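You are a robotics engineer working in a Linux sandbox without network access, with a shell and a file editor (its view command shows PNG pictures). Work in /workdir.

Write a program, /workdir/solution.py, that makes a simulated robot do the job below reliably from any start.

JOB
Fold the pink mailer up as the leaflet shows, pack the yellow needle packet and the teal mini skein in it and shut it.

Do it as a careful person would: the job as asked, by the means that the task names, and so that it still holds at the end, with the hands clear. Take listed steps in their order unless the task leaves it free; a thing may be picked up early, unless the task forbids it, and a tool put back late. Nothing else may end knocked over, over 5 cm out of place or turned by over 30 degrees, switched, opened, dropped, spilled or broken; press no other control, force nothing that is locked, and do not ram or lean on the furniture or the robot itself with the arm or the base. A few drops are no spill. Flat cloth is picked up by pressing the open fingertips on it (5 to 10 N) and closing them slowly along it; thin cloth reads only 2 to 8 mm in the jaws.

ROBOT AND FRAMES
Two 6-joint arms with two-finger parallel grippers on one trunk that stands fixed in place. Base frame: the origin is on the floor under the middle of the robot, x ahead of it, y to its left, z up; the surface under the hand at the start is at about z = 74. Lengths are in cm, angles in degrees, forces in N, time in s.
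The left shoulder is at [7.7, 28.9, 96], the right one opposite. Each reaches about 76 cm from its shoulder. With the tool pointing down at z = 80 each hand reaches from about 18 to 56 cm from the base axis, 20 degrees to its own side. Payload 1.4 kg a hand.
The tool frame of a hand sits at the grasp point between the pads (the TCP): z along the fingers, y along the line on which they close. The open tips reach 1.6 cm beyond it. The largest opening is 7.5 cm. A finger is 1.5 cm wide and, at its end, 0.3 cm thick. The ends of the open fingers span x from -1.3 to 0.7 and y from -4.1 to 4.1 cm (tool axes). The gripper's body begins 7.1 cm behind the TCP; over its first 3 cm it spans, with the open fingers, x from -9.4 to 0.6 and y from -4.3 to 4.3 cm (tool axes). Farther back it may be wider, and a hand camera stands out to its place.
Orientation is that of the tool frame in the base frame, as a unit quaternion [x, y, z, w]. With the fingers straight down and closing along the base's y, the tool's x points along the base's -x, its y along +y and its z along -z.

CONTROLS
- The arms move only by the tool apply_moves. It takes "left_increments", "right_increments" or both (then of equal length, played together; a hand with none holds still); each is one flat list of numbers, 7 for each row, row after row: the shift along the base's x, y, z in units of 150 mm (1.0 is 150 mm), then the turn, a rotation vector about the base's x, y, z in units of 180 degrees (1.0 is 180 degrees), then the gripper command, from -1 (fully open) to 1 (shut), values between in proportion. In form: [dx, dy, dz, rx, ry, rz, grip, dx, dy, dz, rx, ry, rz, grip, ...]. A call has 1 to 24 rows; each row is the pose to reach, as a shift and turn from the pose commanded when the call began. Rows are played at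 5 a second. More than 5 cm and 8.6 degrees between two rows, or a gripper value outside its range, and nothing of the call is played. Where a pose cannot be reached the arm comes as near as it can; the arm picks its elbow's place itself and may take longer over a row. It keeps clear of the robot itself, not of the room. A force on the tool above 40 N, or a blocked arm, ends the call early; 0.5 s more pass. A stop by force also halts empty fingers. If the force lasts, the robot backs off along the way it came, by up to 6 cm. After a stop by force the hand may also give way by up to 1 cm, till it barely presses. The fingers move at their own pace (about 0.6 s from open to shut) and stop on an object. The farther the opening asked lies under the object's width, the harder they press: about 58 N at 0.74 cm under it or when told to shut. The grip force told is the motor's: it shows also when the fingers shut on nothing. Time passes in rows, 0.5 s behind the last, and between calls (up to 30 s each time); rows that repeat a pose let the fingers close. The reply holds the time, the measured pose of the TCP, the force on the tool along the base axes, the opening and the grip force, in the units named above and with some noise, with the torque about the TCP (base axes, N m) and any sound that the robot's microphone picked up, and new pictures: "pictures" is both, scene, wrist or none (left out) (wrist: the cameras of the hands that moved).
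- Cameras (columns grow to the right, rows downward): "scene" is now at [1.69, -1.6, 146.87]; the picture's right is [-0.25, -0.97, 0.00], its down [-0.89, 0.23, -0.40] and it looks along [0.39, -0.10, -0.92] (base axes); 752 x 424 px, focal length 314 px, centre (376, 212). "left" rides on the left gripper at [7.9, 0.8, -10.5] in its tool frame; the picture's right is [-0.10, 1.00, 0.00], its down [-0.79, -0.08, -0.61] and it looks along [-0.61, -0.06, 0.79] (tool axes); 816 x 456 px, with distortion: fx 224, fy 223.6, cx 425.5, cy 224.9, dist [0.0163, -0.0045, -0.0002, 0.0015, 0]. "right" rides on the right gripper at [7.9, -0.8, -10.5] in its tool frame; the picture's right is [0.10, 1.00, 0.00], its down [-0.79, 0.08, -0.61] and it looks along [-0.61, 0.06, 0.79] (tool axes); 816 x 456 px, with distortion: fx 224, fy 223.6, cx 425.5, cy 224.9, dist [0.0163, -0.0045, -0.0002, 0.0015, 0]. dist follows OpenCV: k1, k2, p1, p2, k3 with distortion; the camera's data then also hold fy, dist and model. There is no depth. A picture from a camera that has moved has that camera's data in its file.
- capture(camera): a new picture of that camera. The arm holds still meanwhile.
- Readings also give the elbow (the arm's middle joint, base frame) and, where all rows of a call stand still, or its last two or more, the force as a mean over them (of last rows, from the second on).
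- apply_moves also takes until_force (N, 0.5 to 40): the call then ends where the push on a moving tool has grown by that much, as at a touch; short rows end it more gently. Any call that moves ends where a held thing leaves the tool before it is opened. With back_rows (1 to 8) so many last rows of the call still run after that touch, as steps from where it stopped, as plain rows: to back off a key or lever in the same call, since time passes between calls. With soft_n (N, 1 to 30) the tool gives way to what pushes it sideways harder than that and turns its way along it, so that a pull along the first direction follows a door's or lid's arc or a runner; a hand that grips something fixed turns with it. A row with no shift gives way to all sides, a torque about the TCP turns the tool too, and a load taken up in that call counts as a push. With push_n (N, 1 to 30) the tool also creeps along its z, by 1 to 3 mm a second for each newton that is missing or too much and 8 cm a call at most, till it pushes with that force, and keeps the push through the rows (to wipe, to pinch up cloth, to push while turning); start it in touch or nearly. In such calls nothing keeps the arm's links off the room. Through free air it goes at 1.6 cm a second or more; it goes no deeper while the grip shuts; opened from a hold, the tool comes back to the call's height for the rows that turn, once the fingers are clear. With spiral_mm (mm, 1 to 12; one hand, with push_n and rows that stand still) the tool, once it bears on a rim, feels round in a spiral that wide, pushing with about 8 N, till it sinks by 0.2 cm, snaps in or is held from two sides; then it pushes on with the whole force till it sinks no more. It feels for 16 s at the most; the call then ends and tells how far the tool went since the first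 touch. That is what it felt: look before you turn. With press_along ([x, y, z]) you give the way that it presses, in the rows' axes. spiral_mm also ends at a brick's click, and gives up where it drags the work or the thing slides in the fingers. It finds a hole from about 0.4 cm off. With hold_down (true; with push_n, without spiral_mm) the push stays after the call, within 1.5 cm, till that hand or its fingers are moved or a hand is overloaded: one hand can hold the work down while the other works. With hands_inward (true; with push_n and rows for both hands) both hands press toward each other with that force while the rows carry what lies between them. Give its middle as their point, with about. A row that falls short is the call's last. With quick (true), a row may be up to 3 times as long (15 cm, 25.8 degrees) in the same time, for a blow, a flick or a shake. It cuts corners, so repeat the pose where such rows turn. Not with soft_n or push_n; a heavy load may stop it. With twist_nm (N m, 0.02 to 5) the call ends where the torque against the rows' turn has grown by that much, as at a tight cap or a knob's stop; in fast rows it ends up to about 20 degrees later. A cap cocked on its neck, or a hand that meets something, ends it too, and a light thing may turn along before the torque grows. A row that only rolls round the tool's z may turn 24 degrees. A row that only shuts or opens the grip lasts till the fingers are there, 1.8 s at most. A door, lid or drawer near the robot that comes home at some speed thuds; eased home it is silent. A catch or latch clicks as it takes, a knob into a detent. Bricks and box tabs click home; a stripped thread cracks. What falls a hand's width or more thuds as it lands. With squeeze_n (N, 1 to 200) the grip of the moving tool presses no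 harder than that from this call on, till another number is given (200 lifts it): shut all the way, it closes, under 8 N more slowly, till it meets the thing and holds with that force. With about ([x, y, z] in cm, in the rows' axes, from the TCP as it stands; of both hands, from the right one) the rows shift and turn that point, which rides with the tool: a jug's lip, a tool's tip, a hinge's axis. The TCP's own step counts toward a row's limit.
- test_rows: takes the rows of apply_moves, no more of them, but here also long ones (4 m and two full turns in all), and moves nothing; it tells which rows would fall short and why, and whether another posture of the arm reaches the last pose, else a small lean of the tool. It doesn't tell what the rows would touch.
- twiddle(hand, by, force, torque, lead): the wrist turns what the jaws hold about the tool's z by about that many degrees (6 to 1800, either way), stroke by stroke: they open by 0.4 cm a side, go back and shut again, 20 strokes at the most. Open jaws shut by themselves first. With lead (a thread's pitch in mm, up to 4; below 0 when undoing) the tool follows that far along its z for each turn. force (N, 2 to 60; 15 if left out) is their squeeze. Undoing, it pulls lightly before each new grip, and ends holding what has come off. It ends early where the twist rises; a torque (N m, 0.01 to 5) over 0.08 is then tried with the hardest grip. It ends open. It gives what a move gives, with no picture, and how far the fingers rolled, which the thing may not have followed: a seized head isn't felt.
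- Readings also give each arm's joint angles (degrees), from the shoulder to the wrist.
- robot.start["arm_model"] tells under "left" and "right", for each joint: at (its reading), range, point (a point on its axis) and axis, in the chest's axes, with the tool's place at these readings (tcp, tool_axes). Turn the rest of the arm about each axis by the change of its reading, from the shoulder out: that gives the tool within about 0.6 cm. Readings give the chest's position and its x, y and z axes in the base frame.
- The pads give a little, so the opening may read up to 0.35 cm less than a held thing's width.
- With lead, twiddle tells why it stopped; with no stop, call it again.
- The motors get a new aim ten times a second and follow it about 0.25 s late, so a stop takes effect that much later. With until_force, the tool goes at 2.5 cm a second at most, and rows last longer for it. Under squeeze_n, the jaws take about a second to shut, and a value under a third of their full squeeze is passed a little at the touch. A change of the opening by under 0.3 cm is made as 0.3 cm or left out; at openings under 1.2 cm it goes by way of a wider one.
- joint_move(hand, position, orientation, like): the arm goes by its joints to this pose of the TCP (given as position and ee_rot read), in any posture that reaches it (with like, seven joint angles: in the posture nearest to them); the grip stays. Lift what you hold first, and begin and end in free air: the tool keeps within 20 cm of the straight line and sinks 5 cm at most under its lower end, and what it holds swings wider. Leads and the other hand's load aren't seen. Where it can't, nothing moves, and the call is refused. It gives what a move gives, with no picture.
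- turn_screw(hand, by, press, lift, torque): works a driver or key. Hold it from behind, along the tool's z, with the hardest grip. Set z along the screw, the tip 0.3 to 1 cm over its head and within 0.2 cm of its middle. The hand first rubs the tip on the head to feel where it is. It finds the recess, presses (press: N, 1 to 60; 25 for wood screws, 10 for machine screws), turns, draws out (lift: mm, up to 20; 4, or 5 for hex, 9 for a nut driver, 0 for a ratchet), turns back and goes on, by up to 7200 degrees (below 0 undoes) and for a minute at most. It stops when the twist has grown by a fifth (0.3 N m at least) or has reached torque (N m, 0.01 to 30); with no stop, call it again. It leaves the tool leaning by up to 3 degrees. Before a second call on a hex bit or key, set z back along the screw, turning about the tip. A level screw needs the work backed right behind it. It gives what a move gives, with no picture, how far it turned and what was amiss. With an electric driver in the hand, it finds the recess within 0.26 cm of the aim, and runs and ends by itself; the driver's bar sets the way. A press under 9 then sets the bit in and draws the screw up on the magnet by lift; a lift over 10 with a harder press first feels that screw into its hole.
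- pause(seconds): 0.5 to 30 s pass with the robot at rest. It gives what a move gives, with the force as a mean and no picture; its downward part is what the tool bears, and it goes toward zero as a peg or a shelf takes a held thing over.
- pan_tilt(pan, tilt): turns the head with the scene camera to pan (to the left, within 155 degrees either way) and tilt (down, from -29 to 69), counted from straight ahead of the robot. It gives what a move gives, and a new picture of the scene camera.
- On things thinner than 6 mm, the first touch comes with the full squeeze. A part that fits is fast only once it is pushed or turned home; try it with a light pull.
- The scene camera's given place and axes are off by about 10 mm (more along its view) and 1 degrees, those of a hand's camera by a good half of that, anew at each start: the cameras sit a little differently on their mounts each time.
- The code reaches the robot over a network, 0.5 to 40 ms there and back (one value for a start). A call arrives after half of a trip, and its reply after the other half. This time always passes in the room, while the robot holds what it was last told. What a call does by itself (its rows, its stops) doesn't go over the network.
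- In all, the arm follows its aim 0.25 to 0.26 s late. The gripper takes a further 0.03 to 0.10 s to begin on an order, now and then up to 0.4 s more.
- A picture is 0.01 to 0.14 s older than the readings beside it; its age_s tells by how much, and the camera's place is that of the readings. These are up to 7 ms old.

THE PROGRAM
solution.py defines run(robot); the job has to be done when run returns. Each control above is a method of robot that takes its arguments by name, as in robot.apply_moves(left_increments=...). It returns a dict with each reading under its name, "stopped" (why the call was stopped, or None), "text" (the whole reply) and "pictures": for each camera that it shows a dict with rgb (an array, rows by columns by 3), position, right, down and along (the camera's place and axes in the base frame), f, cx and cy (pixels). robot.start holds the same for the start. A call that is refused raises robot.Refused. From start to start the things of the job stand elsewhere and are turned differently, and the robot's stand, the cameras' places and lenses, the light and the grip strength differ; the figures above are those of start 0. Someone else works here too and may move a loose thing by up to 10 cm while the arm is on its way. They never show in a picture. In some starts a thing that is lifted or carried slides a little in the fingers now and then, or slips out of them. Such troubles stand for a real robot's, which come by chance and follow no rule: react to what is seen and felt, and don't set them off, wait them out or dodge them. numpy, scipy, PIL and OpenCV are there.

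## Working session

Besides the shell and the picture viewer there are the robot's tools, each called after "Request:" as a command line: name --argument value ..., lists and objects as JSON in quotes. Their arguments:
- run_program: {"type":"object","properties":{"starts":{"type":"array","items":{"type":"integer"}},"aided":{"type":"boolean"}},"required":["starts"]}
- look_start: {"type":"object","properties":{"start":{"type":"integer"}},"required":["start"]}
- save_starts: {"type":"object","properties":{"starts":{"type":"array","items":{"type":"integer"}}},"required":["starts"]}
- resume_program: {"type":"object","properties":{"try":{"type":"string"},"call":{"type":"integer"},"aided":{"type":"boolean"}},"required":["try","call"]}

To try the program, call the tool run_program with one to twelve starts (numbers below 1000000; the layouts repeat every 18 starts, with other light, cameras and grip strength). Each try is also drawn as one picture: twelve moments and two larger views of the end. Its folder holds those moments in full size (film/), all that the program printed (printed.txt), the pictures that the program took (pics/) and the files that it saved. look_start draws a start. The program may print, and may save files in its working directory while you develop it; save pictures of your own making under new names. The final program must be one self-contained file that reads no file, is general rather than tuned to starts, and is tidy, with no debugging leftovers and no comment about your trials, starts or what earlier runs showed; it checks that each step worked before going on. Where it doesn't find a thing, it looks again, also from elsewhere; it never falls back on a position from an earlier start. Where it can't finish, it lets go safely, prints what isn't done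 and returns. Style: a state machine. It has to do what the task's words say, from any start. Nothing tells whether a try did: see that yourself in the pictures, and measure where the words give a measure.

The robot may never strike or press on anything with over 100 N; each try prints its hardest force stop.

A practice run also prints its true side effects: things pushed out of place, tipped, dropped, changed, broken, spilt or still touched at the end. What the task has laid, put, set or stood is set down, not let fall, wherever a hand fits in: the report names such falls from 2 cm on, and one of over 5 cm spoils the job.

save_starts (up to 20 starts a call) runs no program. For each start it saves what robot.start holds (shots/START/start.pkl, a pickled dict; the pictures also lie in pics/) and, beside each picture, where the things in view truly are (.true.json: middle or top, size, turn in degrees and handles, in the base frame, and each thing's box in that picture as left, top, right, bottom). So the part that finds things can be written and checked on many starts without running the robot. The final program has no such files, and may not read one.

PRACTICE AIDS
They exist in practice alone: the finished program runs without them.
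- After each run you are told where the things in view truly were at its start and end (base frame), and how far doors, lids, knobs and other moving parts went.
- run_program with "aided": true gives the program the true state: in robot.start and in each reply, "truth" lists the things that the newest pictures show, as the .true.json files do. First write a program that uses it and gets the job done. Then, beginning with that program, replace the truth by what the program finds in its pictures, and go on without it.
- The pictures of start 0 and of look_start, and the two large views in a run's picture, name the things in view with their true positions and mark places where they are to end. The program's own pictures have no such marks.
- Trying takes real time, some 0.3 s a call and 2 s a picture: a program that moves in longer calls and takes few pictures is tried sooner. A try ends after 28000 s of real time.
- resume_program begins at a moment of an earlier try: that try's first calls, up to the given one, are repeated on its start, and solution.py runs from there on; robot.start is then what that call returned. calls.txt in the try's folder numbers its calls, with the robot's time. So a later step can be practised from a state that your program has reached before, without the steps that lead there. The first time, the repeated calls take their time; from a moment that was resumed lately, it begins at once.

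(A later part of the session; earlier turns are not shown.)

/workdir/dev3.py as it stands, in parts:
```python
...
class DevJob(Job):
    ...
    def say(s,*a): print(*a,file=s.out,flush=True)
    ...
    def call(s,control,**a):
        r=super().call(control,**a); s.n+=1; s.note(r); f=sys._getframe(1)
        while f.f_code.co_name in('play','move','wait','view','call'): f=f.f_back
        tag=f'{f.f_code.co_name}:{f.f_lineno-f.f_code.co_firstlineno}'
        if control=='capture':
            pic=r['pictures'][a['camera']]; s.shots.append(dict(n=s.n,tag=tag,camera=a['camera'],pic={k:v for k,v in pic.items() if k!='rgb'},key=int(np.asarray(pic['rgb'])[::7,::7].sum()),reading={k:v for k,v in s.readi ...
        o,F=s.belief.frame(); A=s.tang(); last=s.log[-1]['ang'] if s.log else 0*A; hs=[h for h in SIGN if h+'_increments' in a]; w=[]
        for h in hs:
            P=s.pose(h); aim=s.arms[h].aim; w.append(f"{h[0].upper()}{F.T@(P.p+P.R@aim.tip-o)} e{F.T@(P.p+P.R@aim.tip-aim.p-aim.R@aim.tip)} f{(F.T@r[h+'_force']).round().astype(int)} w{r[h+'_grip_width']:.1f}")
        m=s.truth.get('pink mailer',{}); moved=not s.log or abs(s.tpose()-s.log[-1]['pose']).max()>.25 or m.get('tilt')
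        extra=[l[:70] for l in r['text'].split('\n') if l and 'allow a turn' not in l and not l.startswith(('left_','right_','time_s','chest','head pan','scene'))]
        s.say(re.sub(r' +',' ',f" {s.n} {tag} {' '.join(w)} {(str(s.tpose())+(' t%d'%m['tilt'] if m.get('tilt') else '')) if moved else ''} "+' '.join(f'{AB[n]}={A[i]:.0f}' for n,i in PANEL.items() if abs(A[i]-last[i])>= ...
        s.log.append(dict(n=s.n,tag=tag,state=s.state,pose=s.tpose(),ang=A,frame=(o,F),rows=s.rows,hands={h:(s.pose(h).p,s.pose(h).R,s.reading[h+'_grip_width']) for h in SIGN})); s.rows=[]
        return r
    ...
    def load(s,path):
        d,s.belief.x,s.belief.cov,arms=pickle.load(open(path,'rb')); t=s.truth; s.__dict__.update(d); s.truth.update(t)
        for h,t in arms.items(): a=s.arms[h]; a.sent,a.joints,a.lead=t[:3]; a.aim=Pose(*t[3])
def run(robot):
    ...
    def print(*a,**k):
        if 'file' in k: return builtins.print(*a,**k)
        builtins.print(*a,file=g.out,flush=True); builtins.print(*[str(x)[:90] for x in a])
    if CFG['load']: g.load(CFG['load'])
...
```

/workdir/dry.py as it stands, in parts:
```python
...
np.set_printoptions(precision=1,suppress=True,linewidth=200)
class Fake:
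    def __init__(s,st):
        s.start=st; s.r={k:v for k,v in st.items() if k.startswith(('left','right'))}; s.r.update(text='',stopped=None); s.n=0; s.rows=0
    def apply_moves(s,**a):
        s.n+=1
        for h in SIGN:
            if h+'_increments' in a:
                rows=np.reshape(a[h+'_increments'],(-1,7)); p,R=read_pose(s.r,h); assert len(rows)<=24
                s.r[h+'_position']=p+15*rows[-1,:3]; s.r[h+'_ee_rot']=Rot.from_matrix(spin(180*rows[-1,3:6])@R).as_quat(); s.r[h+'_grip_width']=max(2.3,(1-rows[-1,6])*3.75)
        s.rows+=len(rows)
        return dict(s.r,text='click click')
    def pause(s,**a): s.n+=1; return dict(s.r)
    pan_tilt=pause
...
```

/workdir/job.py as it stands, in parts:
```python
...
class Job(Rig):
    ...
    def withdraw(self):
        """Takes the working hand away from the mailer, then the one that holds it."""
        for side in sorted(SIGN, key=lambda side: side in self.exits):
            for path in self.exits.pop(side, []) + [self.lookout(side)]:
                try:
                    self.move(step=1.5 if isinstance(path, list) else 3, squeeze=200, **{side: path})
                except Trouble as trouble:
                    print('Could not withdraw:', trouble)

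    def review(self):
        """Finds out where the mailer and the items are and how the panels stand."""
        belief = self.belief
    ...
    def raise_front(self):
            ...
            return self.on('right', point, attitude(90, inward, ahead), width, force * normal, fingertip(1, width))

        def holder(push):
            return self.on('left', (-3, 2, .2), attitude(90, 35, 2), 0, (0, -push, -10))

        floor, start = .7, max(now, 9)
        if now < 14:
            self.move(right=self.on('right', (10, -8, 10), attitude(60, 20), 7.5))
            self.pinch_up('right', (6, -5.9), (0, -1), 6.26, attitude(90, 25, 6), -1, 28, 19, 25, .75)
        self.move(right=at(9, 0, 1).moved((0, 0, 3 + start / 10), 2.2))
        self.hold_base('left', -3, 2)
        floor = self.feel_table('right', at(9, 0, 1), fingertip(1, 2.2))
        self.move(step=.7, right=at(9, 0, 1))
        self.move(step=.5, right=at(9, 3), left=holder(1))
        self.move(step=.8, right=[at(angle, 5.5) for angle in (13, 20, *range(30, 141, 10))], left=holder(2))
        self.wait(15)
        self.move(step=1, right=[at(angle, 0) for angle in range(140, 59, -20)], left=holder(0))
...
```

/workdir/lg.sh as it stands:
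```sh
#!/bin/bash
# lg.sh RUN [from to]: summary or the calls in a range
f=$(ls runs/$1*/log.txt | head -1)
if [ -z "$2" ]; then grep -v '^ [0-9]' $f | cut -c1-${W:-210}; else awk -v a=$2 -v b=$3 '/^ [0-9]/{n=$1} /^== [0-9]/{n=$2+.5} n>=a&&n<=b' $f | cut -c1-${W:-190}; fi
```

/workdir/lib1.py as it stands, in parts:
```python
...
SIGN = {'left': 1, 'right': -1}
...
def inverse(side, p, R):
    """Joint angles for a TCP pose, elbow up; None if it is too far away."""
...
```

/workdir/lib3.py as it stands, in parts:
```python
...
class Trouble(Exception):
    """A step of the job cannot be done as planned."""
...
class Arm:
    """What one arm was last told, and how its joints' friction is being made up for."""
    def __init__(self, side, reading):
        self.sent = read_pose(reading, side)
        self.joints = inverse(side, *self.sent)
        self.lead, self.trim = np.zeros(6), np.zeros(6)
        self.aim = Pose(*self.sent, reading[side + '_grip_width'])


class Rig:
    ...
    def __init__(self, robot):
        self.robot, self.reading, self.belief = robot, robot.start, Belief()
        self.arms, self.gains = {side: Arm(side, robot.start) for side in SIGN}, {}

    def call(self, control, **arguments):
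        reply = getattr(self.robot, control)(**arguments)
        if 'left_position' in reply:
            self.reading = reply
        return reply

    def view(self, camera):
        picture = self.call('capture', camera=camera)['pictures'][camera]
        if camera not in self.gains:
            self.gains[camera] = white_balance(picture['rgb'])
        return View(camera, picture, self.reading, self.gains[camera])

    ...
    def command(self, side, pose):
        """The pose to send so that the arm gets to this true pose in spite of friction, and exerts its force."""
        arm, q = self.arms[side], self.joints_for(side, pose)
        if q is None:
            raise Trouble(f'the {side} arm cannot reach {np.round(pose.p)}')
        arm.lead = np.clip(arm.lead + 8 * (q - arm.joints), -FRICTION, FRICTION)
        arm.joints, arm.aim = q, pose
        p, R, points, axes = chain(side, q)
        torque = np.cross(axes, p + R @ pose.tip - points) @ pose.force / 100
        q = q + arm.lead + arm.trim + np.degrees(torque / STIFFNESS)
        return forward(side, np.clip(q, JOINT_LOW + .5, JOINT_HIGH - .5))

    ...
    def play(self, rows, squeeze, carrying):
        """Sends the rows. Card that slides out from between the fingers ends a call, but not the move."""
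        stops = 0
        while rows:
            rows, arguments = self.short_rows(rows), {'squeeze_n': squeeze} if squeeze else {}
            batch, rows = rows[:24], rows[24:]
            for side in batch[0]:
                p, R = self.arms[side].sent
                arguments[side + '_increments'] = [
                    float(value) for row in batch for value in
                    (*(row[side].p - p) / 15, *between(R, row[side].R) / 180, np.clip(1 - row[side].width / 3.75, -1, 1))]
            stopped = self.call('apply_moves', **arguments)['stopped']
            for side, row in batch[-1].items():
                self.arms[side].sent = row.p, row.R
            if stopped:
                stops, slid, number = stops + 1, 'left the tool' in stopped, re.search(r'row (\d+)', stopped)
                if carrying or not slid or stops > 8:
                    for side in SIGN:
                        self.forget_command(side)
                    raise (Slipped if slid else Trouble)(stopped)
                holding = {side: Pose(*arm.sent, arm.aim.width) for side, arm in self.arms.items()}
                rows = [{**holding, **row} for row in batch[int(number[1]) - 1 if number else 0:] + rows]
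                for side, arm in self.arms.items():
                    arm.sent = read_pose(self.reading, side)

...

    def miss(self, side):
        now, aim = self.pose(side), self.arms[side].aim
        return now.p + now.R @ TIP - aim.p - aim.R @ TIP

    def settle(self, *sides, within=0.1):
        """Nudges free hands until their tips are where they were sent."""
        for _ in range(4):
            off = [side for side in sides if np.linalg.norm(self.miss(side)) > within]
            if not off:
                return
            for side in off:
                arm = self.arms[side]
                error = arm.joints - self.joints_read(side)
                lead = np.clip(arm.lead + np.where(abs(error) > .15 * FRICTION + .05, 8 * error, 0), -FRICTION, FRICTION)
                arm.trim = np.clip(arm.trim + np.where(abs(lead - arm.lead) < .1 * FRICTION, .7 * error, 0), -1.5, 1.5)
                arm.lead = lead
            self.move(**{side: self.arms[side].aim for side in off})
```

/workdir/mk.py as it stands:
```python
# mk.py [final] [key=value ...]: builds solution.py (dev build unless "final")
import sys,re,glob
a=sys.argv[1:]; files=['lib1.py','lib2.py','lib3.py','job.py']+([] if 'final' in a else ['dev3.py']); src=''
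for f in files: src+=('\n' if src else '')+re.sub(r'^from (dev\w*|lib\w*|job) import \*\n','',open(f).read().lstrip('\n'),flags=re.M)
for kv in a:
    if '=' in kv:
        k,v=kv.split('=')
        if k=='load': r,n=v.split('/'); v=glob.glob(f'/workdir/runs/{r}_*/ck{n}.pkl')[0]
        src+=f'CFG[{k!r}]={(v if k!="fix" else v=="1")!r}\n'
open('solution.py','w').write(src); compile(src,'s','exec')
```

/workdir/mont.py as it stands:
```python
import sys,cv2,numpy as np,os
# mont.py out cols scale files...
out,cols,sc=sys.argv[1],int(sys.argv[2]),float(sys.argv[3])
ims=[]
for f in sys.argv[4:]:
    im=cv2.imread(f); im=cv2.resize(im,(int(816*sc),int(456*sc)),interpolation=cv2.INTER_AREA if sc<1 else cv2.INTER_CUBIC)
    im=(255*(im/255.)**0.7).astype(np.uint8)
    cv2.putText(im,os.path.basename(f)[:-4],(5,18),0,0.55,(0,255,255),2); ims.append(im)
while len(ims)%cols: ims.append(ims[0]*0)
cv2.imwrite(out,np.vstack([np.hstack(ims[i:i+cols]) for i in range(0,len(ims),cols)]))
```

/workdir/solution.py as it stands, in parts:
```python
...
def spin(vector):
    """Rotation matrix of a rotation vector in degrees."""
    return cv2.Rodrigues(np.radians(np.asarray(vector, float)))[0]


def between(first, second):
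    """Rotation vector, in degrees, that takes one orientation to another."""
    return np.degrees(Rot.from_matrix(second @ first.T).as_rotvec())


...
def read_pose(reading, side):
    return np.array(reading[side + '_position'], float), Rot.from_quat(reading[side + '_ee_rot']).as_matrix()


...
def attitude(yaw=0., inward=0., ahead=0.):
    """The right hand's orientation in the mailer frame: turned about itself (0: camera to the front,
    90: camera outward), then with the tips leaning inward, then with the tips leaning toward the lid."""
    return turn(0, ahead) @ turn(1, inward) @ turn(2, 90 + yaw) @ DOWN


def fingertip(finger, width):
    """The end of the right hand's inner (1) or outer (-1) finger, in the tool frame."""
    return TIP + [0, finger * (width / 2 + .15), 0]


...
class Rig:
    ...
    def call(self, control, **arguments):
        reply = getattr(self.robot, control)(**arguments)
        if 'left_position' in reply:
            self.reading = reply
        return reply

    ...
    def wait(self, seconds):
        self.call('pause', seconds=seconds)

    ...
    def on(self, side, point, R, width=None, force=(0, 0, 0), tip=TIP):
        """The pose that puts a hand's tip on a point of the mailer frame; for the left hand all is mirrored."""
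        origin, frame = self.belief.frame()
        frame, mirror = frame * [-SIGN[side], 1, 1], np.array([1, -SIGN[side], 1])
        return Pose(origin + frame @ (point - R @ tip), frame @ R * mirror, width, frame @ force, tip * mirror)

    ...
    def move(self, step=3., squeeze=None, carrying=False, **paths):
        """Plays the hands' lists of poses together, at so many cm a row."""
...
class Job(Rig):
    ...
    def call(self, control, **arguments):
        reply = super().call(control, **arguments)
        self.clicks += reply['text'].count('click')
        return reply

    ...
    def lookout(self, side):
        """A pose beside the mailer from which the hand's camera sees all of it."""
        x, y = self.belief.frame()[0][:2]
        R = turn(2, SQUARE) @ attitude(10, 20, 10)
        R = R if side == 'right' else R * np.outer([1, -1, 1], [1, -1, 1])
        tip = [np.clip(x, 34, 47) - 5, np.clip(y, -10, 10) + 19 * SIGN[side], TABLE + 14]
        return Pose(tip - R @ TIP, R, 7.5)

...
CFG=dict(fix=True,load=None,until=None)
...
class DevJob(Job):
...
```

```bash
cd /workdir && cat > t1.py <<'EOF'
import pickle,sys,glob
from job import *
np.set_printoptions(precision=1,suppress=True,linewidth=200)
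D=pickle.load(open(glob.glob(f'runs/{sys.argv[1]}*/data.pkl')[0],'rb'))
for l in D['log']:
    if l['n'] in map(int,sys.argv[2:]):
        for h in SIGN:
            r=[x for x in l['rows'] if x[0]==h]
            if not r: continue
            p,R,w=l['hands'][h]; q=inverse(h,p,R); qa=inverse(h,r[-1][1],r[-1][2])
            print(l['n'],h,len(r),'q',qa,'err',q-qa,'dp',p-r[-1][1])
EOF
python3 t1.py 052 115 116 126 127 138 139 149 150; grep -n "^11[5-8] \|^12[6-9] " runs/052_start6/calls.txt | cut -c1-300; grep -c . runs/052_start6/calls.txt; sed -n 116,118p runs/052_start6/calls.txt | cut -c1-300
```

```text
115 right 7 q [ 28.4  24.7 103.1  42.1  72.7 -29.1] err [-0.1  0.2 -0.3 -0.2 -0.   0.5] dp [0.2 0.1 0. ]
116 right 7 q [ 37.6  26.9 123.5   7.3  75.7 -50.4] err [-0.2 -0.5  0.4  1.7  0.1 -0.5] dp [-0.5 -0.6 -0.1]
126 right 7 q [ 28.4  24.6 103.2  42.   72.7 -28.9] err [-0.2 -0.1 -0.4  1.1 -0.2 -0.1] dp [-0.1 -0.2  0.2]
127 right 7 q [ 37.7  26.9 123.6   7.3  75.7 -50.2] err [ 0.1 -0.7  0.9  1.9  0.3 -0.3] dp [-0.9 -0.7 -0.1]
138 right 7 q [ 28.3  24.9 102.7  42.3  72.6 -29.4] err [-0.3  0.3  1.3 -0.5 -0.4  0. ] dp [-0.5 -0.4 -0.7]
139 right 7 q [ 37.5  27.  123.3   7.5  75.5 -50.8] err [0.2 0.7 0.8 1.3 0.6 0. ] dp [-1.1 -0.9 -0.9]
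149 right 7 q [ 28.3  24.9 102.7  42.3  72.6 -29.4] err [-0.2 -0.3  0.   0.5 -0.2 -0. ] dp [-0.1 -0.1  0.1]
150 right 7 q [ 37.5  27.  123.2   7.5  75.5 -50.7] err [-0.1 -0.4  0.9  1.7  0.6 -0.5] dp [-0.8 -0.9 -0.3]
115:115 190.3 s apply_moves
116:116 192.2 s apply_moves
117:117 192.2 s capture
118:118 195.2 s apply_moves
126:126 205.6 s apply_moves
127:127 207.6 s apply_moves
128:128 207.6 s capture
129:129 210.0 s apply_moves
171
116 192.2 s apply_moves
117 192.2 s capture
118 195.2 s apply_moves
```

```bash
cd /workdir && ls runs | tr '\n' ' '; grep -h "over\|pinched\|th28" runs/024_*/printed.txt runs/025_*/printed.txt runs/026_*/printed.txt runs/027_*/printed.txt | cut -c1-220 | head -20; diff <(sed -n '/def command/,/def short_rows/p' lib3.py) <(sed -n '/def command/,/def play/p' exp/lib3.py)
```

```text
002_start5 003_start5 004_start5 005_start5 006_start5 007_start16 007_start5 008_start5 009_start6 010_start6 011_start6 012_start6 013_start6 014_start6 015_start6 016_start6 017_start6 018_start6 019_start6 020_start6 021_start6 022_start6 023_start6 024_start6 025_start6 026_start6 027_start6 028_start6 029_start6 030_start6 031_start6 032_start6 033_start6 034_start6 035_start6 036_start6 037_start6 038_start6 039_start6 040_start6 041_start6 042_start6 043_start6 044_start6 045_start6 046_start6 047_start6 048_start6 049_start6 050_start6 051_start6 052_start6 81 over L [-23.7 -10.5  14.1] [0 0 0] R [11.6  2.4  2.6] [ 2 -3  9] [43.2, 1.1, 76.2] -94.0 11 back=140 lid=1 RBE=-11 RFE=7 RW=14 RO=9 RT=3
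90 over L [-18.   -3.8  11.9] [ 0 -1  0] R [ 6.4 -9.6  2.8] [0 0 1] [43.7, 0.0, 74.1] -90.0 0 back=82 front=1 LBE=-1 lid=1 RFE=1 RW=14 RO=1 RT=1
92 pinched L [-18.   -3.8  11.9] [-1 -2  0] R [ 6.8 -9.7 -0.4] [ 1 -3 27] [43.5, 0.1, 74.2] -91.0 0 back=82 front=1 LBE=-1 lid=1 RFE=1 RW=14 RT=1
13c13
<     def move(self, step=3., squeeze=None, carrying=False, **paths):
---
>     def move(self, step=3., squeeze=None, **paths):
30c30
<         self.play(rows, squeeze, carrying)
---
>         return self.play(rows, squeeze)
32c32
<     def short_rows(self, rows):
---
>     def play(self, rows, squeeze):
```

```bash
cd /workdir && python3 mont.py v/a.png 2 0.8 runs/052_start6/pics/136_right.png runs/052_start6/pics/139_right.png runs/052_start6/pics/148_right.png  $(ls runs/052_start6/pics/*scene.png | tail -1)
```

```text
(no output)
```

View /workdir/v/a.png

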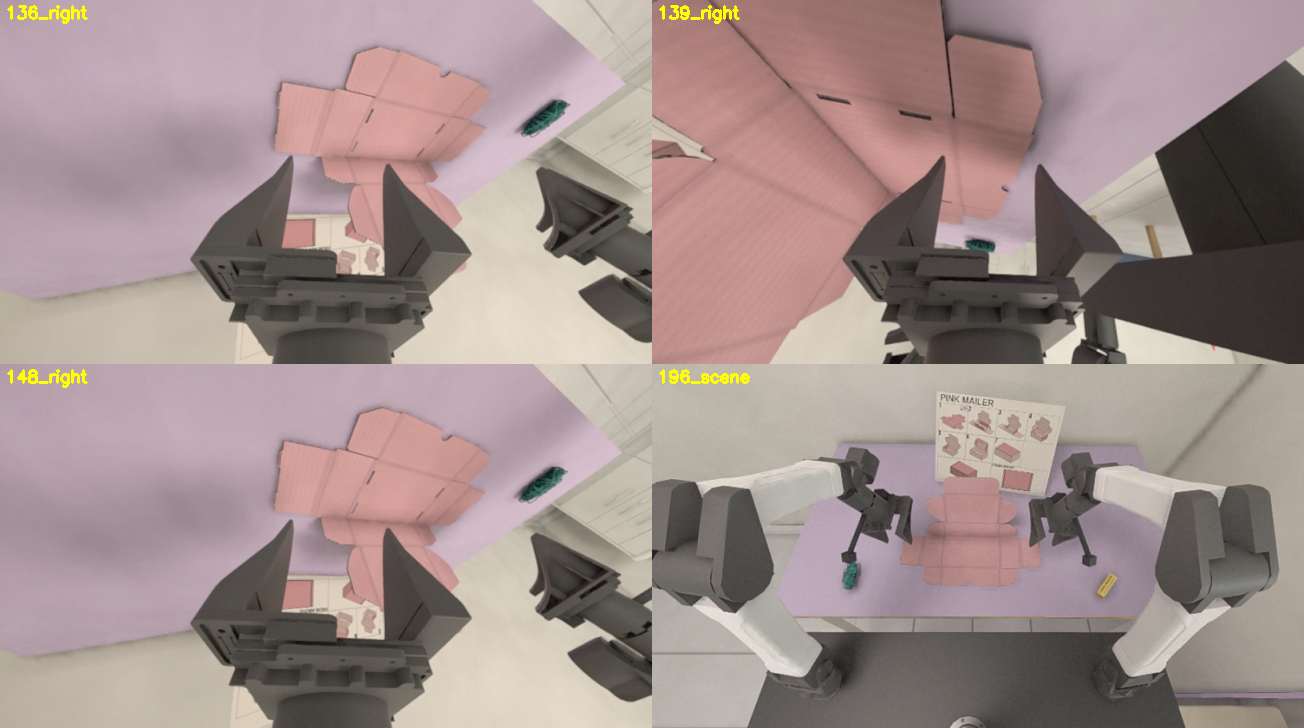

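```bash
cd /workdir && python3 mk.py load=052/114 && cat >> solution.py <<'EOF'
def run(robot):
    g=DevJob(robot); g.load(CFG['load']); h='right'
    def rep(t):
        p,R=read_pose(g.reading,h); a=g.arms[h]
        print(t,'read-sent',p-a.sent[0],between(a.sent[1],R),'q-qsent',np.round(inverse(h,p,R)-inverse(h,*a.sent),2),'f',g.reading[h+'_force'],'lead',a.lead,[l for l in g.reading['text'].split('\n') if l and not l.startswith(('left_','right_','time_s','chest','head pan','scene'))])
    rep('start')
    g.move(right=g.on('right', (10, -8, 10), attitude(60, 20), 7.5)); rep('a')
    R=spin(np.cross([0,-1,0],[0,0,1])*-2.4)@attitude(90,25,6)
    at=lambda z:g.on(h,(6,-5.15,.2+z),R,7.5,tip=fingertip(-1,7.5))
    g.move(right=[at(8),at(2.5)]); rep('b'); g.wait(1); rep('b+1'); g.wait(2); rep('b+3')
    g.move(step=.5,right=at(1.5)); rep('c'); g.wait(1); rep('c+1')
EOF
```

```text
(no output)
```

Request:
resume_program --try "052_start6" --call 114 --aided true

```text
start 6: the program ran to its end; ended at 198 s after 6 calls; force stops 0; side effects: none; picture: runs/053_start6/film.png
truly, at the start (base frame, cm): pink mailer middle [42.3, -0.2, 74.1], turned -72.0 degrees; yellow needle packet middle [32.3, -41.0, 74.8], turned -42.0 degrees; pink mailer inside top [42.7, -0.1, 74.3], turned -72.0 degrees; teal mini skein middle [47.6, 26.1, 75.7], turned -33.0 degrees; pink mailer left front ear middle [30.3, 8.1, 74.1], turned to -0.0 degrees (shut 90.0, open 0.0); pink mailer right front ear middle [37.4, -14.0, 74.1], turned to -0.0 degrees (shut 90.0, open 0.0); pink mailer left outer wall middle [38.5, 11.7, 74.1], turned to -0.0 degrees (shut 90.0, open 0.0); pink mailer left wall top middle [37.4, 15.0, 74.1], turned to 0.0 degrees (shut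 90.0, open 0.0); pink mailer left inner wall middle [36.4, 18.3, 74.1], turned to 0.0 degrees (shut 90.0, open 0.0); pink mailer front wall middle [33.8, -3.0, 74.1], turned to 0.0 degrees (shut 90.0, open 0.0); pink mailer right outer wall middle [46.2, -12.1, 74.1], turned to -0.0 degrees (shut 90.0, open 0.0); pink mailer right wall top middle [47.3, -15.4, 74.1], turned to 0.0 degrees (shut 90.0, open 0.0); pink mailer right inner wall middle [48.3, -18.7, 74.1], turned to 0.0 degrees (shut 90.0, open 0.0); pink mailer left back ear middle [47.3, 13.6, 74.1], turned to 0.0 degrees (shut 90.0, open 0.0); pink mailer back wall middle [51.0, 2.6, 74.1], turned to -0.0 degrees (shut 90.0, open 0.0); pink mailer right back ear middle [54.4, -8.5, 74.1], turned to 0.0 degrees (shut 90.0, open 0.0)
truly, at the end (base frame, cm): pink mailer middle [44.7, 0.1, 74.2], turned -91.0 degrees; yellow needle packet middle [32.3, -41.0, 74.8], turned -42.0 degrees; pink mailer inside top [45.1, 0.1, 74.3], turned -91.0 degrees; teal mini skein middle [35.0, 36.5, 75.7], turned 3.0 degrees; pink mailer right front ear middle [35.5, -11.3, 74.3], turned to 1.1 degrees (shut 90.0, open 0.0); pink mailer front wall middle [35.7, 0.3, 74.2], turned to 1.2 degrees (shut 90.0, open 0.0); pink mailer right outer wall middle [44.4, -12.4, 74.2], turned to 0.7 degrees (shut 90.0, open 0.0); pink mailer right wall top middle [44.3, -15.9, 74.2], turned to 1.2 degrees (shut 90.0, open 0.0); pink mailer right inner wall middle [44.3, -19.3, 74.3], turned to 0.1 degrees (shut 90.0, open 0.0); pink mailer right back ear middle [50.8, -11.7, 77.1], turned to -0.9 degrees (shut 90.0, open 0.0); pink mailer left lid wing middle [52.5, 10.4, 86.2], turned to 0.0 degrees (shut 90.0, open 0.0); pink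 mailer left inner wall middle [45.2, 19.5, 74.2], turned to -0.0 degrees (shut 90.0, open 0.0); pink mailer back wall middle [51.1, -0.1, 77.3], turned to 81.7 degrees (shut 90.0, open 0.0); pink mailer left wall top middle [45.1, 16.1, 74.2], turned to 0.4 degrees (shut 90.0, open 0.0); pink mailer left front ear middle [36.1, 11.9, 74.2], turned to 0.1 degrees (shut 90.0, open 0.0); pink mailer left outer wall middle [45.0, 12.6, 74.2], turned to -0.2 degrees (shut 90.0, open 0.0)
truly, parts that move: pink mailer left front ear turns from 90 (shut) to 0 (open) degrees: -0 at the start, -0 to 0.1 on the way, 0.1 at the end; pink mailer right front ear turns from 90 (shut) to 0 (open) degrees: -0 at the start, -0 to 6.7 on the way, 1.1 at the end; pink mailer left outer wall turns from 90 (shut) to 0 (open) degrees: -0 at the start, -0.2 to -0 on the way, -0.2 at the end; pink mailer left wall top turns from 90 (shut) to 0 (open) degrees: 0 at the start, 0 to 0.5 on the way, 0.4 at the end; pink mailer left inner wall turns from 90 (shut) to 0 (open) degrees: 0 at the start, 0 to 0 on the way, -0 at the end; pink mailer front wall turns from 90 (shut) to 0 (open) degrees: 0 at the start, 0 to 1.7 on the way, 1.2 at the end; pink mailer right outer wall turns from 90 (shut) to 0 (open) degrees: -0 at the start, -0 to 7.6 on the way, 0.7 at the end; pink mailer right wall top turns from 90 (shut) to 0 (open) degrees: 0 at the start, 0 to 2.9 on the way, 1.2 at the end
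start read-sent [-0.3  0.1  0. ] [ 0.8  1.7 -0.8] q-qsent [-0.3  0.6 -0.6  1.3 -0.9  0.9] f [1.5, 0.0, -0.3] lead [ 0.1 -0.3  0.3 -0.7  0.6 -0.8] ['taken']
a read-sent [-0.3  0.   0.1] [ 0.3  1.1 -1.3] q-qsent [-0.2 -0.1 -0.1  0.6 -0.6  1.3] f [-2.0, -1.5, 0.9] lead [ 0.1  0.3 -0.3 -0.7  0.6 -0.8] ["right joints allow a turn about the tool's z of: [150.0, -90.0]"]
b read-sent [-0.6 -0.4  0.2] [-0.7  1.8 -0.7] q-qsent [-0.2 -0.7 -0.2  2.5 -0.3  0.7] f [-0.4, 0.5, 0.5] lead [ 0.   0.3  0.3 -0.7  0.5 -0.8] ["right joints allow a turn about the tool's z of: [180.0, -60.0]"]
b+1 read-sent [-0.2 -0.1  0.2] [ 0.1  0.8 -0.7] q-qsent [-0.1 -0.5 -0.2  1.1 -0.2  0.8] f [0.5, 0.4, 1.7] lead [ 0.   0.3  0.3 -0.7  0.5 -0.8] []
b+3 read-sent [-0.2 -0.1  0.2] [ 0.1  0.8 -0.7] q-qsent [-0.1 -0.5 -0.1  1.  -0.2  0.8] f [-0.1, 0.4, 0.0] lead [ 0.   0.3  0.3 -0.7  0.5 -0.8] []
c read-sent [-0.3 -0.1  0.2] [-0.   0.8 -0.6] q-qsent [-0.  -0.4 -0.1  1.  -0.2  0.7] f [0.0, 0.5, 0.7] lead [ 0.   0.3  0.3 -0.7  0.5 -0.8] ["right joints allow a turn about the tool's z of: [180.0, -60.0]"]
c+1 read-sent [-0.2 -0.1  0.2] [ 0.1  0.6 -0.4] q-qsent [-0.1 -0.4 -0.   0.7 -0.3  0.5] f [-0.3, 0.3, 1.0] lead [ 0.   0.3  0.3 -0.7  0.5 -0.8] []
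```

```bash
cd /workdir && grep -n "pinch_lift(" exp/e*.py old/*.py 2>/dev/null | cut -c1-200; ls runs/024_start6 | head; for r in 024 025 026; do echo $r; grep -n "pinch_lift(g" runs/${r}_start6/*.py | cut -c1-200;  grep -A3 "^9[0-9] over" runs/${r}_start6/printed.txt | cut -c1-200; done
```

```text
exp/e17.py:4:    pinch_lift(g,h,(8.2,19),(1,0),5.48,attitude(0,0,28),1,(5,10,15,20,27,35))
calls.txt
ck101.pkl
ck114.pkl
ck89.pkl
film
film.pkl
film.png
pics
printed.txt
solution.py
024
644:def pinch_lift(g,h,crease,away,length,R0,finger,angles,squeeze=14,press=24,behind=.9):
679:    pinch_lift(g,h,(6,-5.9),(0,-1),6.26,attitude(90,25),-1,(5,10,15,20,25,30),squeeze=19,press=26,behind=.75)
90 over L [-18.   -3.8  11.9] [ 0 -1  0] R [ 6.4 -9.6  2.8] [0 0 1] [43.7, 0.0, 74.1] -90.0 0 back=82 front=1 LBE=-1 lid=1 RFE=1 RW=14 RO=1 RT=1
92 pinched L [-18.   -3.8  11.9] [-1 -2  0] R [ 6.8 -9.7 -0.4] [ 1 -3 27] [43.5, 0.1, 74.2] -91.0 0 back=82 front=1 LBE=-1 lid=1 RFE=1 RW=14 RT=1
93 th5 w6.57 L [-18.   -3.8  11.9] [-1 -1  1] R [ 6.7 -9.4 -0. ] [ 0 -4 27] [43.5, 0.1, 74.2] -91.0 0 back=82 front=6 LBE=-1 lid=1 RFE=1 RW=14 RT=1
94 th10 w6.54 L [-18.   -3.8  11.9] [ 0 -1  1] R [ 6.6 -9.2  0.3] [ 1 -3 26] [43.5, 0.1, 74.1] -90.0 0 back=82 front=11 LBE=-1 lid=1 RFE=1 RW=14 RT=1
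025
644:def pinch_lift(g,h,crease,away,length,R0,finger,angles,squeeze=14,press=24,behind=.9):
679:    pinch_lift(g,h,(6,-5.9),(0,-1),6.26,attitude(90,25),-1,(5,10,15,20,25,30),squeeze=19,press=26,behind=.75)
026
644:def pinch_lift(g,h,crease,away,length,R0,finger,angles,squeeze=14,press=24,behind=.9):
679:    pinch_lift(g,h,(6,-5.9),(0,-1),6.26,attitude(90,25),-1,(5,10,15,20,25,30),squeeze=19,press=26,behind=.75)
```

```bash
cd /workdir && sed -n '/^90 over/,/open/p' runs/024_start6/printed.txt | cut -c1-170; ./lg.sh 052 76 86
```

```text
90 over L [-18.   -3.8  11.9] [ 0 -1  0] R [ 6.4 -9.6  2.8] [0 0 1] [43.7, 0.0, 74.1] -90.0 0 back=82 front=1 LBE=-1 lid=1 RFE=1 RW=14 RO=1 RT=1
92 pinched L [-18.   -3.8  11.9] [-1 -2  0] R [ 6.8 -9.7 -0.4] [ 1 -3 27] [43.5, 0.1, 74.2] -91.0 0 back=82 front=1 LBE=-1 lid=1 RFE=1 RW=14 RT=1
93 th5 w6.57 L [-18.   -3.8  11.9] [-1 -1  1] R [ 6.7 -9.4 -0. ] [ 0 -4 27] [43.5, 0.1, 74.2] -91.0 0 back=82 front=6 LBE=-1 lid=1 RFE=1 RW=14 RT=1
94 th10 w6.54 L [-18.   -3.8  11.9] [ 0 -1  1] R [ 6.6 -9.2  0.3] [ 1 -3 26] [43.5, 0.1, 74.1] -90.0 0 back=82 front=11 LBE=-1 lid=1 RFE=1 RW=14 RT=1
95 th15 w6.45 L [-18.   -3.8  11.9] [-1 -1  1] R [ 6.5 -9.   0.7] [ 0 -4 27] [43.5, 0.1, 74.1] -90.0 0 back=82 front=15 LBE=-1 lid=1 RFE=1 RW=14 RT=1
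96 th20 w6.20 L [-18.   -3.8  11.9] [ 1 -1  0] R [ 6.5 -8.9  1. ] [ 0 -3 28] [43.5, 0.1, 74.1] -90.0 0 back=82 front=20 LBE=-1 lid=1 RFE=1 RW=14 RT=1
97 th25 w5.92 L [-18.   -3.8  11.9] [-1 -1  1] R [ 6.5 -8.9  1.2] [ 0 -3 25] [43.6, 0.1, 74.1] -90.0 0 back=82 front=24 LBE=-1 lid=1 RFE=1 RW=14 RT=1
98 th30 w5.92 L [-18.   -3.8  11.9] [ 0 -1  0] R [ 6.5 -8.7  1.4] [ 0 -4 25] [43.6, 0.1, 74.1] -90.0 0 back=80 front=29 LBE=-1 lid=1 RFE=1 RW=14 RT=1
100 open L [-18.   -3.7  11.9] [0 0 1] R [ 5.7 -8.2  5.7] [ 0  0 -2] [43.8, 0.2, 74.1] -90.0 0 back=79 front=9 LBE=-1 lid=1 RFE=1 RW=14 RT=1
== 76 lift_back [ 34.2   0.  -88. ]  t=87
 77 pinch_up:11 R[7.4 18.5 2.4] e[0.1 -0.5 -0.3] f[0 -1 0] w7.5 
 glance err[ 0.2 0.3 -0.1] 
 79 pinch_up:13 R[7.5 18.7 0.2] e[0.2 -0.3 0. ] f[2 -4 17] w7.5 
 80 pinch_up:14 R[7.8 18.1 -0.4] e[0.5 -0.9 -0.6] f[0 -1 25] w6.0 
 81 pinch_up:15 R[7.9 18.6 -0.2] e[0.6 -0.4 -0.4] f[1 1 19] w5.0 RW=32 
 82 pinch_up:16 
 83 pinch_up:18 R[8.6 18.9 0.8] e[1.3 -0.1 0.6] f[2 0 5] w7.5 RW=12 
 84 pinch_up:19 R[7.3 19.5 4.4] e[0. 0.5 0.2] f[-1 3 0] w7.5 [34.3 0.1 -87. ] 
 85 lift_back:14 R[17.2 18.5 3.6] e[0.2 -0. -0.4] f[1 2 -1] w7.5 
 86 hold_base:3 L[-0. -0.1 2. ] e[-0. -0.1 0. ] f[-1 -1 0] w0.0 
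```

```bash
cd /workdir && ./lg.sh 052 129 140 | cut -c1-120; ./lg.sh 052 164 171 | cut -c1-120; python3 t1.py 052 119 120 121 122 131 132 133 134 142 143 144 145 165 166 167 168
```

```text
 129 pinch_up:13 R[7.1 -6.3 0.2] e[1.1 -1.1 0. ] f[8 -1 39] w7.4 stops so far: 1, the hardest at 41 N
 130 pinch_up:14 R[6.8 -7.1 0.4] e[0.8 -2. 0.2] f[3 -1 20] w5.3 [44.4 0. -92. ] front=0 stops so far: 2, the hardest at 
raise_front was cut short: stopped in row 6 (right hand): the force on the tool passed its limit at 43 N (the readings a
 131 back_off:6 L[-20.6 -6.1 21.5] e[0.1 0.1 0. ] f[1 0 -1] w7.5 stops so far: 2, the hardest at 43 N
 132 back_off:6 R[9.2 -11.2 7.2] e[0.4 -0.4 -0.6] f[-1 0 -1] w7.0 [44.8 0.1 -91. ] stops so far: 2, the hardest at 43 N
 133 withdraw:5 L[-19.1 -6. 13.9] e[-0.2 -0.6 -0. ] f[0 0 0] w7.5 stops so far: 2, the hardest at 43 N
 134 withdraw:5 R[19.6 -4.9 13.3] e[0.5 -0.3 -0.7] f[1 -2 0] w7.3 stops so far: 2, the hardest at 43 N
 review err[0.1 0.1 0.2] 
== 137 raise_front [ 44.8   0.1 -91. ] back=79 RFE=1 RT=1 RW=22 LBE=-1 t=220
 138 raise_front:19 R[10.4 -8.5 9.3] e[0.4 -0.5 -0.7] f[-1 -1 0] w7.3 stops so far: 2, the hardest at 43 N
 139 pinch_up:11 R[6.9 -6.2 1.6] e[0.9 -1.1 -1.1] f[0 1 0] w7.3 stops so far: 2, the hardest at 43 N
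 glance err[-0. 0.3 0.1] 
 164 pinch_up:14 R[6.7 -7.1 0.4] e[0.7 -2. 0.2] f[4 -1 21] w5.2 stops so far: 5, the hardest at 51 N | stopped in row 6 
raise_front was cut short: stopped in row 6 (right hand): the force on the tool passed its limit at 42 N (the readings a
 165 back_off:6 L[-20.7 -6. 21.5] e[0. 0.2 0. ] f[1 0 -1] w7.5 stops so far: 5, the hardest at 51 N
 166 back_off:6 R[9.1 -11.4 7.1] e[0.4 -0.4 -0.7] f[0 0 -1] w6.7 stops so far: 5, the hardest at 51 N
 167 withdraw:5 L[-19. -5.8 13.9] e[-0.1 -0.6 -0.1] f[0 0 1] w7.5 stops so far: 5, the hardest at 51 N
 168 withdraw:5 R[19.6 -5.1 13.2] e[0.5 -0.4 -0.8] f[0 -1 0] w7.3 stops so far: 5, the hardest at 51 N
 review err[ 0.2 0.1 -0.1] 
Not done: gave up at the step raise_front
== end 171 [ 44.5   0.1 -91. ] base=0 front=0 back=79 lid=1 flap=0 RFE=1 RBE=-1 RO=0 RT=1 RI=0 RW=22 LFE=0 LBE=-1 LO=0 L
119 left 7 q [ 6.6 12.  93.9 61.9 71.3 -3.5] err [-0.3  0.  -0.2 -0.3 -0.2 -0.6] dp [0.2 0.1 0.1]
120 right 7 q [ 35.   14.4 123.2  21.5  74.7 -51.3] err [ 0.  -0.1 -0.3  0.8  0.2 -0.3] dp [-0.  -0.1  0.2]
121 left 3 q [  8.5  17.5 104.9  44.7  71.7  -1.2] err [0.  0.1 0.1 1.  0.2 0. ] dp [-0.5  0.1 -0.1]
122 right 11 q [  9.3  17.6 104.8  44.5  71.9  -0.4] err [-0.6 -0.2  0.1  0.5 -0.6 -1.3] dp [-0.1 -0.3  0.1]
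131 left 7 q [ 6.  12.7 93.7 61.7 71.4 -3.6] err [ 0.  -0.3  0.3 -0.6 -0.   0.2] dp [ 0.1 -0.1  0. ]
132 right 8 q [ 34.6  16.1 121.5  25.2  72.4 -50.8] err [ 0.   0.6  0.6  0.1  0.3 -0.5] dp [-0.4 -0.4 -0.6]
133 left 3 q [  8.5  17.4 105.   44.7  71.7  -1.2] err [-0.2 -0.3  0.5  1.   0.1  0. ] dp [-0.6  0.2 -0. ]
134 right 11 q [  9.3  17.5 104.9  44.4  71.9  -0.4] err [-1.   0.4  1.2 -0.6 -0.8 -1.7] dp [-0.3 -0.5 -0.7]
142 left 7 q [ 5.7 12.1 94.3 61.6 71.2 -3.7] err [ 0.2  0.1 -0.3 -0.3  0.2  0.2] dp [ 0.2 -0.1  0.1]
143 right 7 q [ 35.4  14.1 123.4  22.5  75.3 -51.8] err [-0.1 -0.2  0.   0.3  0.1 -0.5] dp [ 0.  -0.1  0.1]
144 left 3 q [  8.3  17.5 104.8  44.8  71.7  -1.4] err [-0.2  0.1 -0.1  1.1 -0.   0. ] dp [-0.4  0.2 -0. ]
145 right 12 q [  9.5  17.7 104.7  44.4  71.9  -0.2] err [-0.5  0.1 -0.1  0.6 -0.4 -1.4] dp [-0.1 -0.3  0. ]
165 left 7 q [ 5.5 12.7 93.7 61.9 70.9 -4.1] err [ 0.1 -0.2  0.1 -0.6  0.2  0.1] dp [ 0.2 -0.   0. ]
166 right 8 q [ 34.4  16.3 121.3  25.3  71.9 -51.4] err [ 0.   0.6  0.9 -0.5  0.2 -0.4] dp [-0.4 -0.4 -0.7]
167 left 3 q [  8.3  17.7 104.6  44.8  71.7  -1.3] err [0.  0.  0.2 1.  0.2 0.2] dp [-0.5  0.1 -0.1]
168 right 11 q [  9.4  17.8 104.5  44.5  71.9  -0.2] err [-1.2  0.7  1.1 -0.3 -1.2 -1.1] dp [-0.4 -0.5 -0.8]
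```

```bash
cd /workdir && python3 mk.py load=052/137 && cat >> solution.py <<'EOF'
def run(robot):
    g=DevJob(robot); g.load(CFG['load']); h='right'
    def rep(t):
        p,R=read_pose(g.reading,h); a=g.arms[h]
        print(t,'read-sent',p-a.sent[0],between(a.sent[1],R),'q-qaim',np.round(inverse(h,p,R)-a.joints,2),g.reading['time_s'],[l for l in g.reading['text'].split('\n') if l and not l.startswith(('left_','right_','time_s','chest','head pan','scene','right joints'))])
    g.wait(1); rep('start')
    p,R=g.arms[h].sent
    g.call('joint_move',hand=h,position=[float(x) for x in p],orientation=[float(x) for x in Rot.from_matrix(R).as_quat()]); rep('jm'); g.wait(1); rep('jm+1')
    for k in range(3):
        g.move(right=g.on('right', (10, -8, 10), attitude(60, 20), 7.5)); rep('a');  g.wait(1); rep('a+1')
        g.move(right=g.lookout(h)); rep('l');  g.wait(.5); rep('l+.5');  g.wait(.5); rep('l+1')
        if k: break
EOF
```

```text
(no output)
```

Request:
resume_program --try "052_start6" --call 137 --aided true

```text
start 6: the program ran to its end; ended at 239 s after 13 calls; force stops 2, the hardest at 43 N; side effects: none; picture: runs/054_start6/film.png
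truly, at the start (base frame, cm): pink mailer middle [42.3, -0.2, 74.1], turned -72.0 degrees; yellow needle packet middle [32.3, -41.0, 74.8], turned -42.0 degrees; pink mailer inside top [42.7, -0.1, 74.3], turned -72.0 degrees; teal mini skein middle [47.6, 26.1, 75.7], turned -33.0 degrees; pink mailer left front ear middle [30.3, 8.1, 74.1], turned to -0.0 degrees (shut 90.0, open 0.0); pink mailer right front ear middle [37.4, -14.0, 74.1], turned to -0.0 degrees (shut 90.0, open 0.0); pink mailer left outer wall middle [38.5, 11.7, 74.1], turned to -0.0 degrees (shut 90.0, open 0.0); pink mailer left wall top middle [37.4, 15.0, 74.1], turned to 0.0 degrees (shut 90.0, open 0.0); pink mailer left inner wall middle [36.4, 18.3, 74.1], turned to 0.0 degrees (shut 90.0, open 0.0); pink mailer front wall middle [33.8, -3.0, 74.1], turned to 0.0 degrees (shut 90.0, open 0.0); pink mailer right outer wall middle [46.2, -12.1, 74.1], turned to -0.0 degrees (shut 90.0, open 0.0); pink mailer right wall top middle [47.3, -15.4, 74.1], turned to 0.0 degrees (shut 90.0, open 0.0); pink mailer right inner wall middle [48.3, -18.7, 74.1], turned to 0.0 degrees (shut 90.0, open 0.0); pink mailer left back ear middle [47.3, 13.6, 74.1], turned to 0.0 degrees (shut 90.0, open 0.0); pink mailer back wall middle [51.0, 2.6, 74.1], turned to -0.0 degrees (shut 90.0, open 0.0); pink mailer right back ear middle [54.4, -8.5, 74.1], turned to 0.0 degrees (shut 90.0, open 0.0)
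truly, at the end (base frame, cm): pink mailer middle [44.8, 0.1, 74.2], turned -91.0 degrees; yellow needle packet middle [32.3, -41.0, 74.8], turned -42.0 degrees; pink mailer inside top [45.2, 0.1, 74.3], turned -91.0 degrees; teal mini skein middle [35.0, 36.5, 75.7], turned 3.0 degrees; pink mailer right lid wing middle [51.8, -10.4, 86.2], turned to 22.1 degrees (shut 90.0, open 0.0); pink mailer right inner wall middle [44.5, -19.3, 74.2], turned to 0.1 degrees (shut 90.0, open 0.0); pink mailer left inner wall middle [45.1, 19.5, 74.2], turned to -0.0 degrees (shut 90.0, open 0.0); pink mailer right wall top middle [44.5, -15.9, 74.2], turned to 1.0 degrees (shut 90.0, open 0.0); pink mailer left wall top middle [45.1, 16.1, 74.2], turned to 0.4 degrees (shut 90.0, open 0.0); pink mailer left lid wing middle [53.0, 10.5, 86.1], turned to 0.0 degrees (shut 90.0, open 0.0); pink mailer left front ear middle [36.1, 11.9, 74.2], turned to 0.1 degrees (shut 90.0, open 0.0); pink mailer left outer wall middle [45.0, 12.6, 74.2], turned to -0.0 degrees (shut 90.0, open 0.0); pink mailer right outer wall middle [44.6, -12.4, 74.2], turned to 0.1 degrees (shut 90.0, open 0.0); pink mailer right front ear middle [35.7, -11.4, 74.2], turned to 1.1 degrees (shut 90.0, open 0.0); pink mailer right back ear middle [51.1, -11.6, 77.1], turned to -0.9 degrees (shut 90.0, open 0.0); pink mailer left back ear middle [51.5, 11.6, 77.1], turned to -1.1 degrees (shut 90.0, open 0.0)
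truly, parts that move: pink mailer left front ear turns from 90 (shut) to 0 (open) degrees: -0 at the start, -0 to 0.1 on the way, 0.1 at the end; pink mailer right front ear turns from 90 (shut) to 0 (open) degrees: -0 at the start, -0 to 1.1 on the way, 1.1 at the end; pink mailer left outer wall turns from 90 (shut) to 0 (open) degrees: -0 at the start, -0.2 to -0 on the way, -0 at the end; pink mailer left wall top turns from 90 (shut) to 0 (open) degrees: 0 at the start, 0 to 0.4 on the way, 0.4 at the end; pink mailer left inner wall turns from 90 (shut) to 0 (open) degrees: 0 at the start, 0 to 0 on the way, -0 at the end; pink mailer front wall turns from 90 (shut) to 0 (open) degrees: 0 at the start, 0 to 1.2 on the way, 0.3 at the end; pink mailer right outer wall turns from 90 (shut) to 0 (open) degrees: -0 at the start, -0 to 0.7 on the way, 0.1 at the end; pink mailer right wall top turns from 90 (shut) to 0 (open) degrees: 0 at the start, 0 to 1.2 on the way, 1 at the end
start read-sent [-0.4 -0.3 -0.6] [0.9 0.4 1. ] q-qaim [-0.9  0.4  1.2 -0.2 -0.8 -0.9] 221.6 ['stops so far: 2, the hardest at 43 N']
jm read-sent [ 0.1  0.2 -0.1] [ 0.5 -0.3  0.8] q-qaim [-0.   0.4 -0.2  0.2 -0.1  0.2] 222.3 ['stops so far: 2, the hardest at 43 N']
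jm+1 read-sent [ 0.1  0.1 -0.1] [ 0.3 -0.3  0.6] q-qaim [ 0.   0.4 -0.2  0.2  0.2  0.3] 223.8 ['stops so far: 2, the hardest at 43 N']
a read-sent [-0.5 -0.1  0. ] [ 0.4  1.  -1.2] q-qaim [-0.1 -0.2  0.4 -0.5 -0.   0.5] 225.9 ['stops so far: 2, the hardest at 43 N']
a+1 read-sent [-0.4 -0.   0.1] [ 0.4  0.5 -0.5] q-qaim [-0.  -0.3  0.5 -0.8  0.1 -0.2] 227.4 ['stops so far: 2, the hardest at 43 N']
l read-sent [ 0.   0.1 -0.2] [ 0.2 -0.6  1.3] q-qaim [ 0.1 -0.3  0.2 -0.1  0.1 -0.4] 229.5 ['stops so far: 2, the hardest at 43 N']
l+.5 read-sent [-0.   0.1 -0.2] [ 0.3 -0.1  0.6] q-qaim [-0.1 -0.2 -0.   0.2  0.1  0.3] 230.5 ['stops so far: 2, the hardest at 43 N']
l+1 read-sent [-0.   0.1 -0.1] [ 0.3 -0.1  0.6] q-qaim [-0.1 -0.2 -0.1  0.3  0.1  0.3] 231.5 ['stops so far: 2, the hardest at 43 N']
a read-sent [-0.3  0.1  0.2] [ 0.4  1.  -1.2] q-qaim [ 0.1  0.1 -0.4  0.   0.   0.6] 233.7 ['stops so far: 2, the hardest at 43 N']
a+1 read-sent [-0.2  0.1  0.2] [ 0.4  0.7 -0.3] q-qaim [ 0.   0.1 -0.5  0.  -0.1 -0.4] 235.2 ['stops so far: 2, the hardest at 43 N']
l read-sent [ 0.1  0.  -0.1] [ 0.3 -0.7  1.3] q-qaim [-0.2 -0.2 -0.1 -0.1 -0.  -0.6] 237.3 ['stops so far: 2, the hardest at 43 N']
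l+.5 read-sent [ 0.1  0.  -0.1] [ 0.4 -0.5  0.8] q-qaim [-0.1 -0.2 -0.1  0.   0.1  0. ] 238.3 ['stops so far: 2, the hardest at 43 N']
l+1 read-sent [ 0.1  0.  -0.1] [ 0.4 -0.5  0.7] q-qaim [-0.2 -0.2 -0.1  0.   0.1  0.1] 239.3 ['stops so far: 2, the hardest at 43 N']
```

```bash
cd /workdir && python3 - <<'EOF'
s=open('lib3.py').read()
s=s[:s.index("    def settle(self")].rstrip()+"\n"
s=s.replace("        self.lead, self.trim = np.zeros(6), np.zeros(6)\n","        self.lead, self.in_step = np.zeros(6), True\n").replace("q + arm.lead + arm.trim +","q + arm.lead +")
s=s.replace("""        self.arms, self.gains = {side: Arm(side, robot.start) for side in SIGN}, {}
""","""        self.arms, self.gains, self.swaying = {side: Arm(side, robot.start) for side in SIGN}, {}, False
""")
s=s.replace("""            self.reading = reply
        return reply

    def view(self, camera):
""","""            self.reading = reply
        self.swaying = control in ('apply_moves', 'joint_move')
        return reply

    def view(self, camera):
        if self.swaying:
            self.wait(.5)
""")
s=s.replace("""            if stopped:
                stops, slid""","""            if stopped:
                for arm in self.arms.values():
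                    arm.in_step = False
                stops, slid""")
s=s.replace("""    def miss(self, side):""","""    def get_in_step(self, side):
        \"\"\"After a stop the robot's own command is not known exactly: tells it anew, in free air.\"\"\"
        arm = self.arms[side]
        if not arm.in_step:
            p, R = arm.sent
            self.call('joint_move', hand=side, position=p.tolist(), orientation=Rot.from_matrix(R).as_quat().tolist(),
                      like=list(self.reading[side + '_joint angles']))
            arm.in_step = True

    def miss(self, side):""")
s=s.replace("""        reply = getattr(self.robot, control)(**arguments)
""","""        try:
            reply = getattr(self.robot, control)(**arguments)
        except self.robot.Refused as refusal:
            raise Trouble(str(refusal)) from refusal
""")
open('lib3.py','w').write(s)
s=open('job.py').read()
s=s.replace("attitude(90, 25, 6), -1, 28","attitude(90, 25), -1, 28")
s=s.replace("""                    self.move(step=1.5 if isinstance(path, list) else 3, squeeze=200, **{side: path})
                except Trouble as trouble:
                    print('Could not withdraw:', trouble)
""","""                    self.move(step=1.5 if isinstance(path, list) else 3, squeeze=200, **{side: path})
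                except Trouble as trouble:
                    print('Could not withdraw:', trouble)
        for side in SIGN:
            self.get_in_step(side)
""")
open('job.py','w').write(s)
s=open('dev3.py').read()
s=s.replace("extra=[l[:70] for l in r['text'].split('\\n') if l and 'allow a turn' not in l and not l.startswith(('left_'","extra=[l[:70] for l in r['text'].split('\\n') if l and 'allow a turn' not in l and not l.startswith(('stops so far','left_'")
s=s.replace("        s.say(re.sub(r' +',' ',f\" {s.n} {tag}","        if not(control=='pause' and a['seconds']<1): s.say(re.sub(r' +',' ',f\" {s.n} {tag}")
s=s.replace("builtins.print(*a,file=g.out,flush=True)","builtins.print(*[str(x)[:100] for x in a],file=g.out,flush=True)")
open('dev3.py','w').write(s)
s=open('dry.py').read()
s=s.replace("class Fake:\n","class Fake:\n    class Refused(Exception): pass\n")
open('dry.py','w').write(s)
EOF
python3 dry.py 6 | tail -2; python3 mk.py load=052/114
```

```text
Done: the mailer is folded, packed and shut.
   ['park skein', 'align']
```

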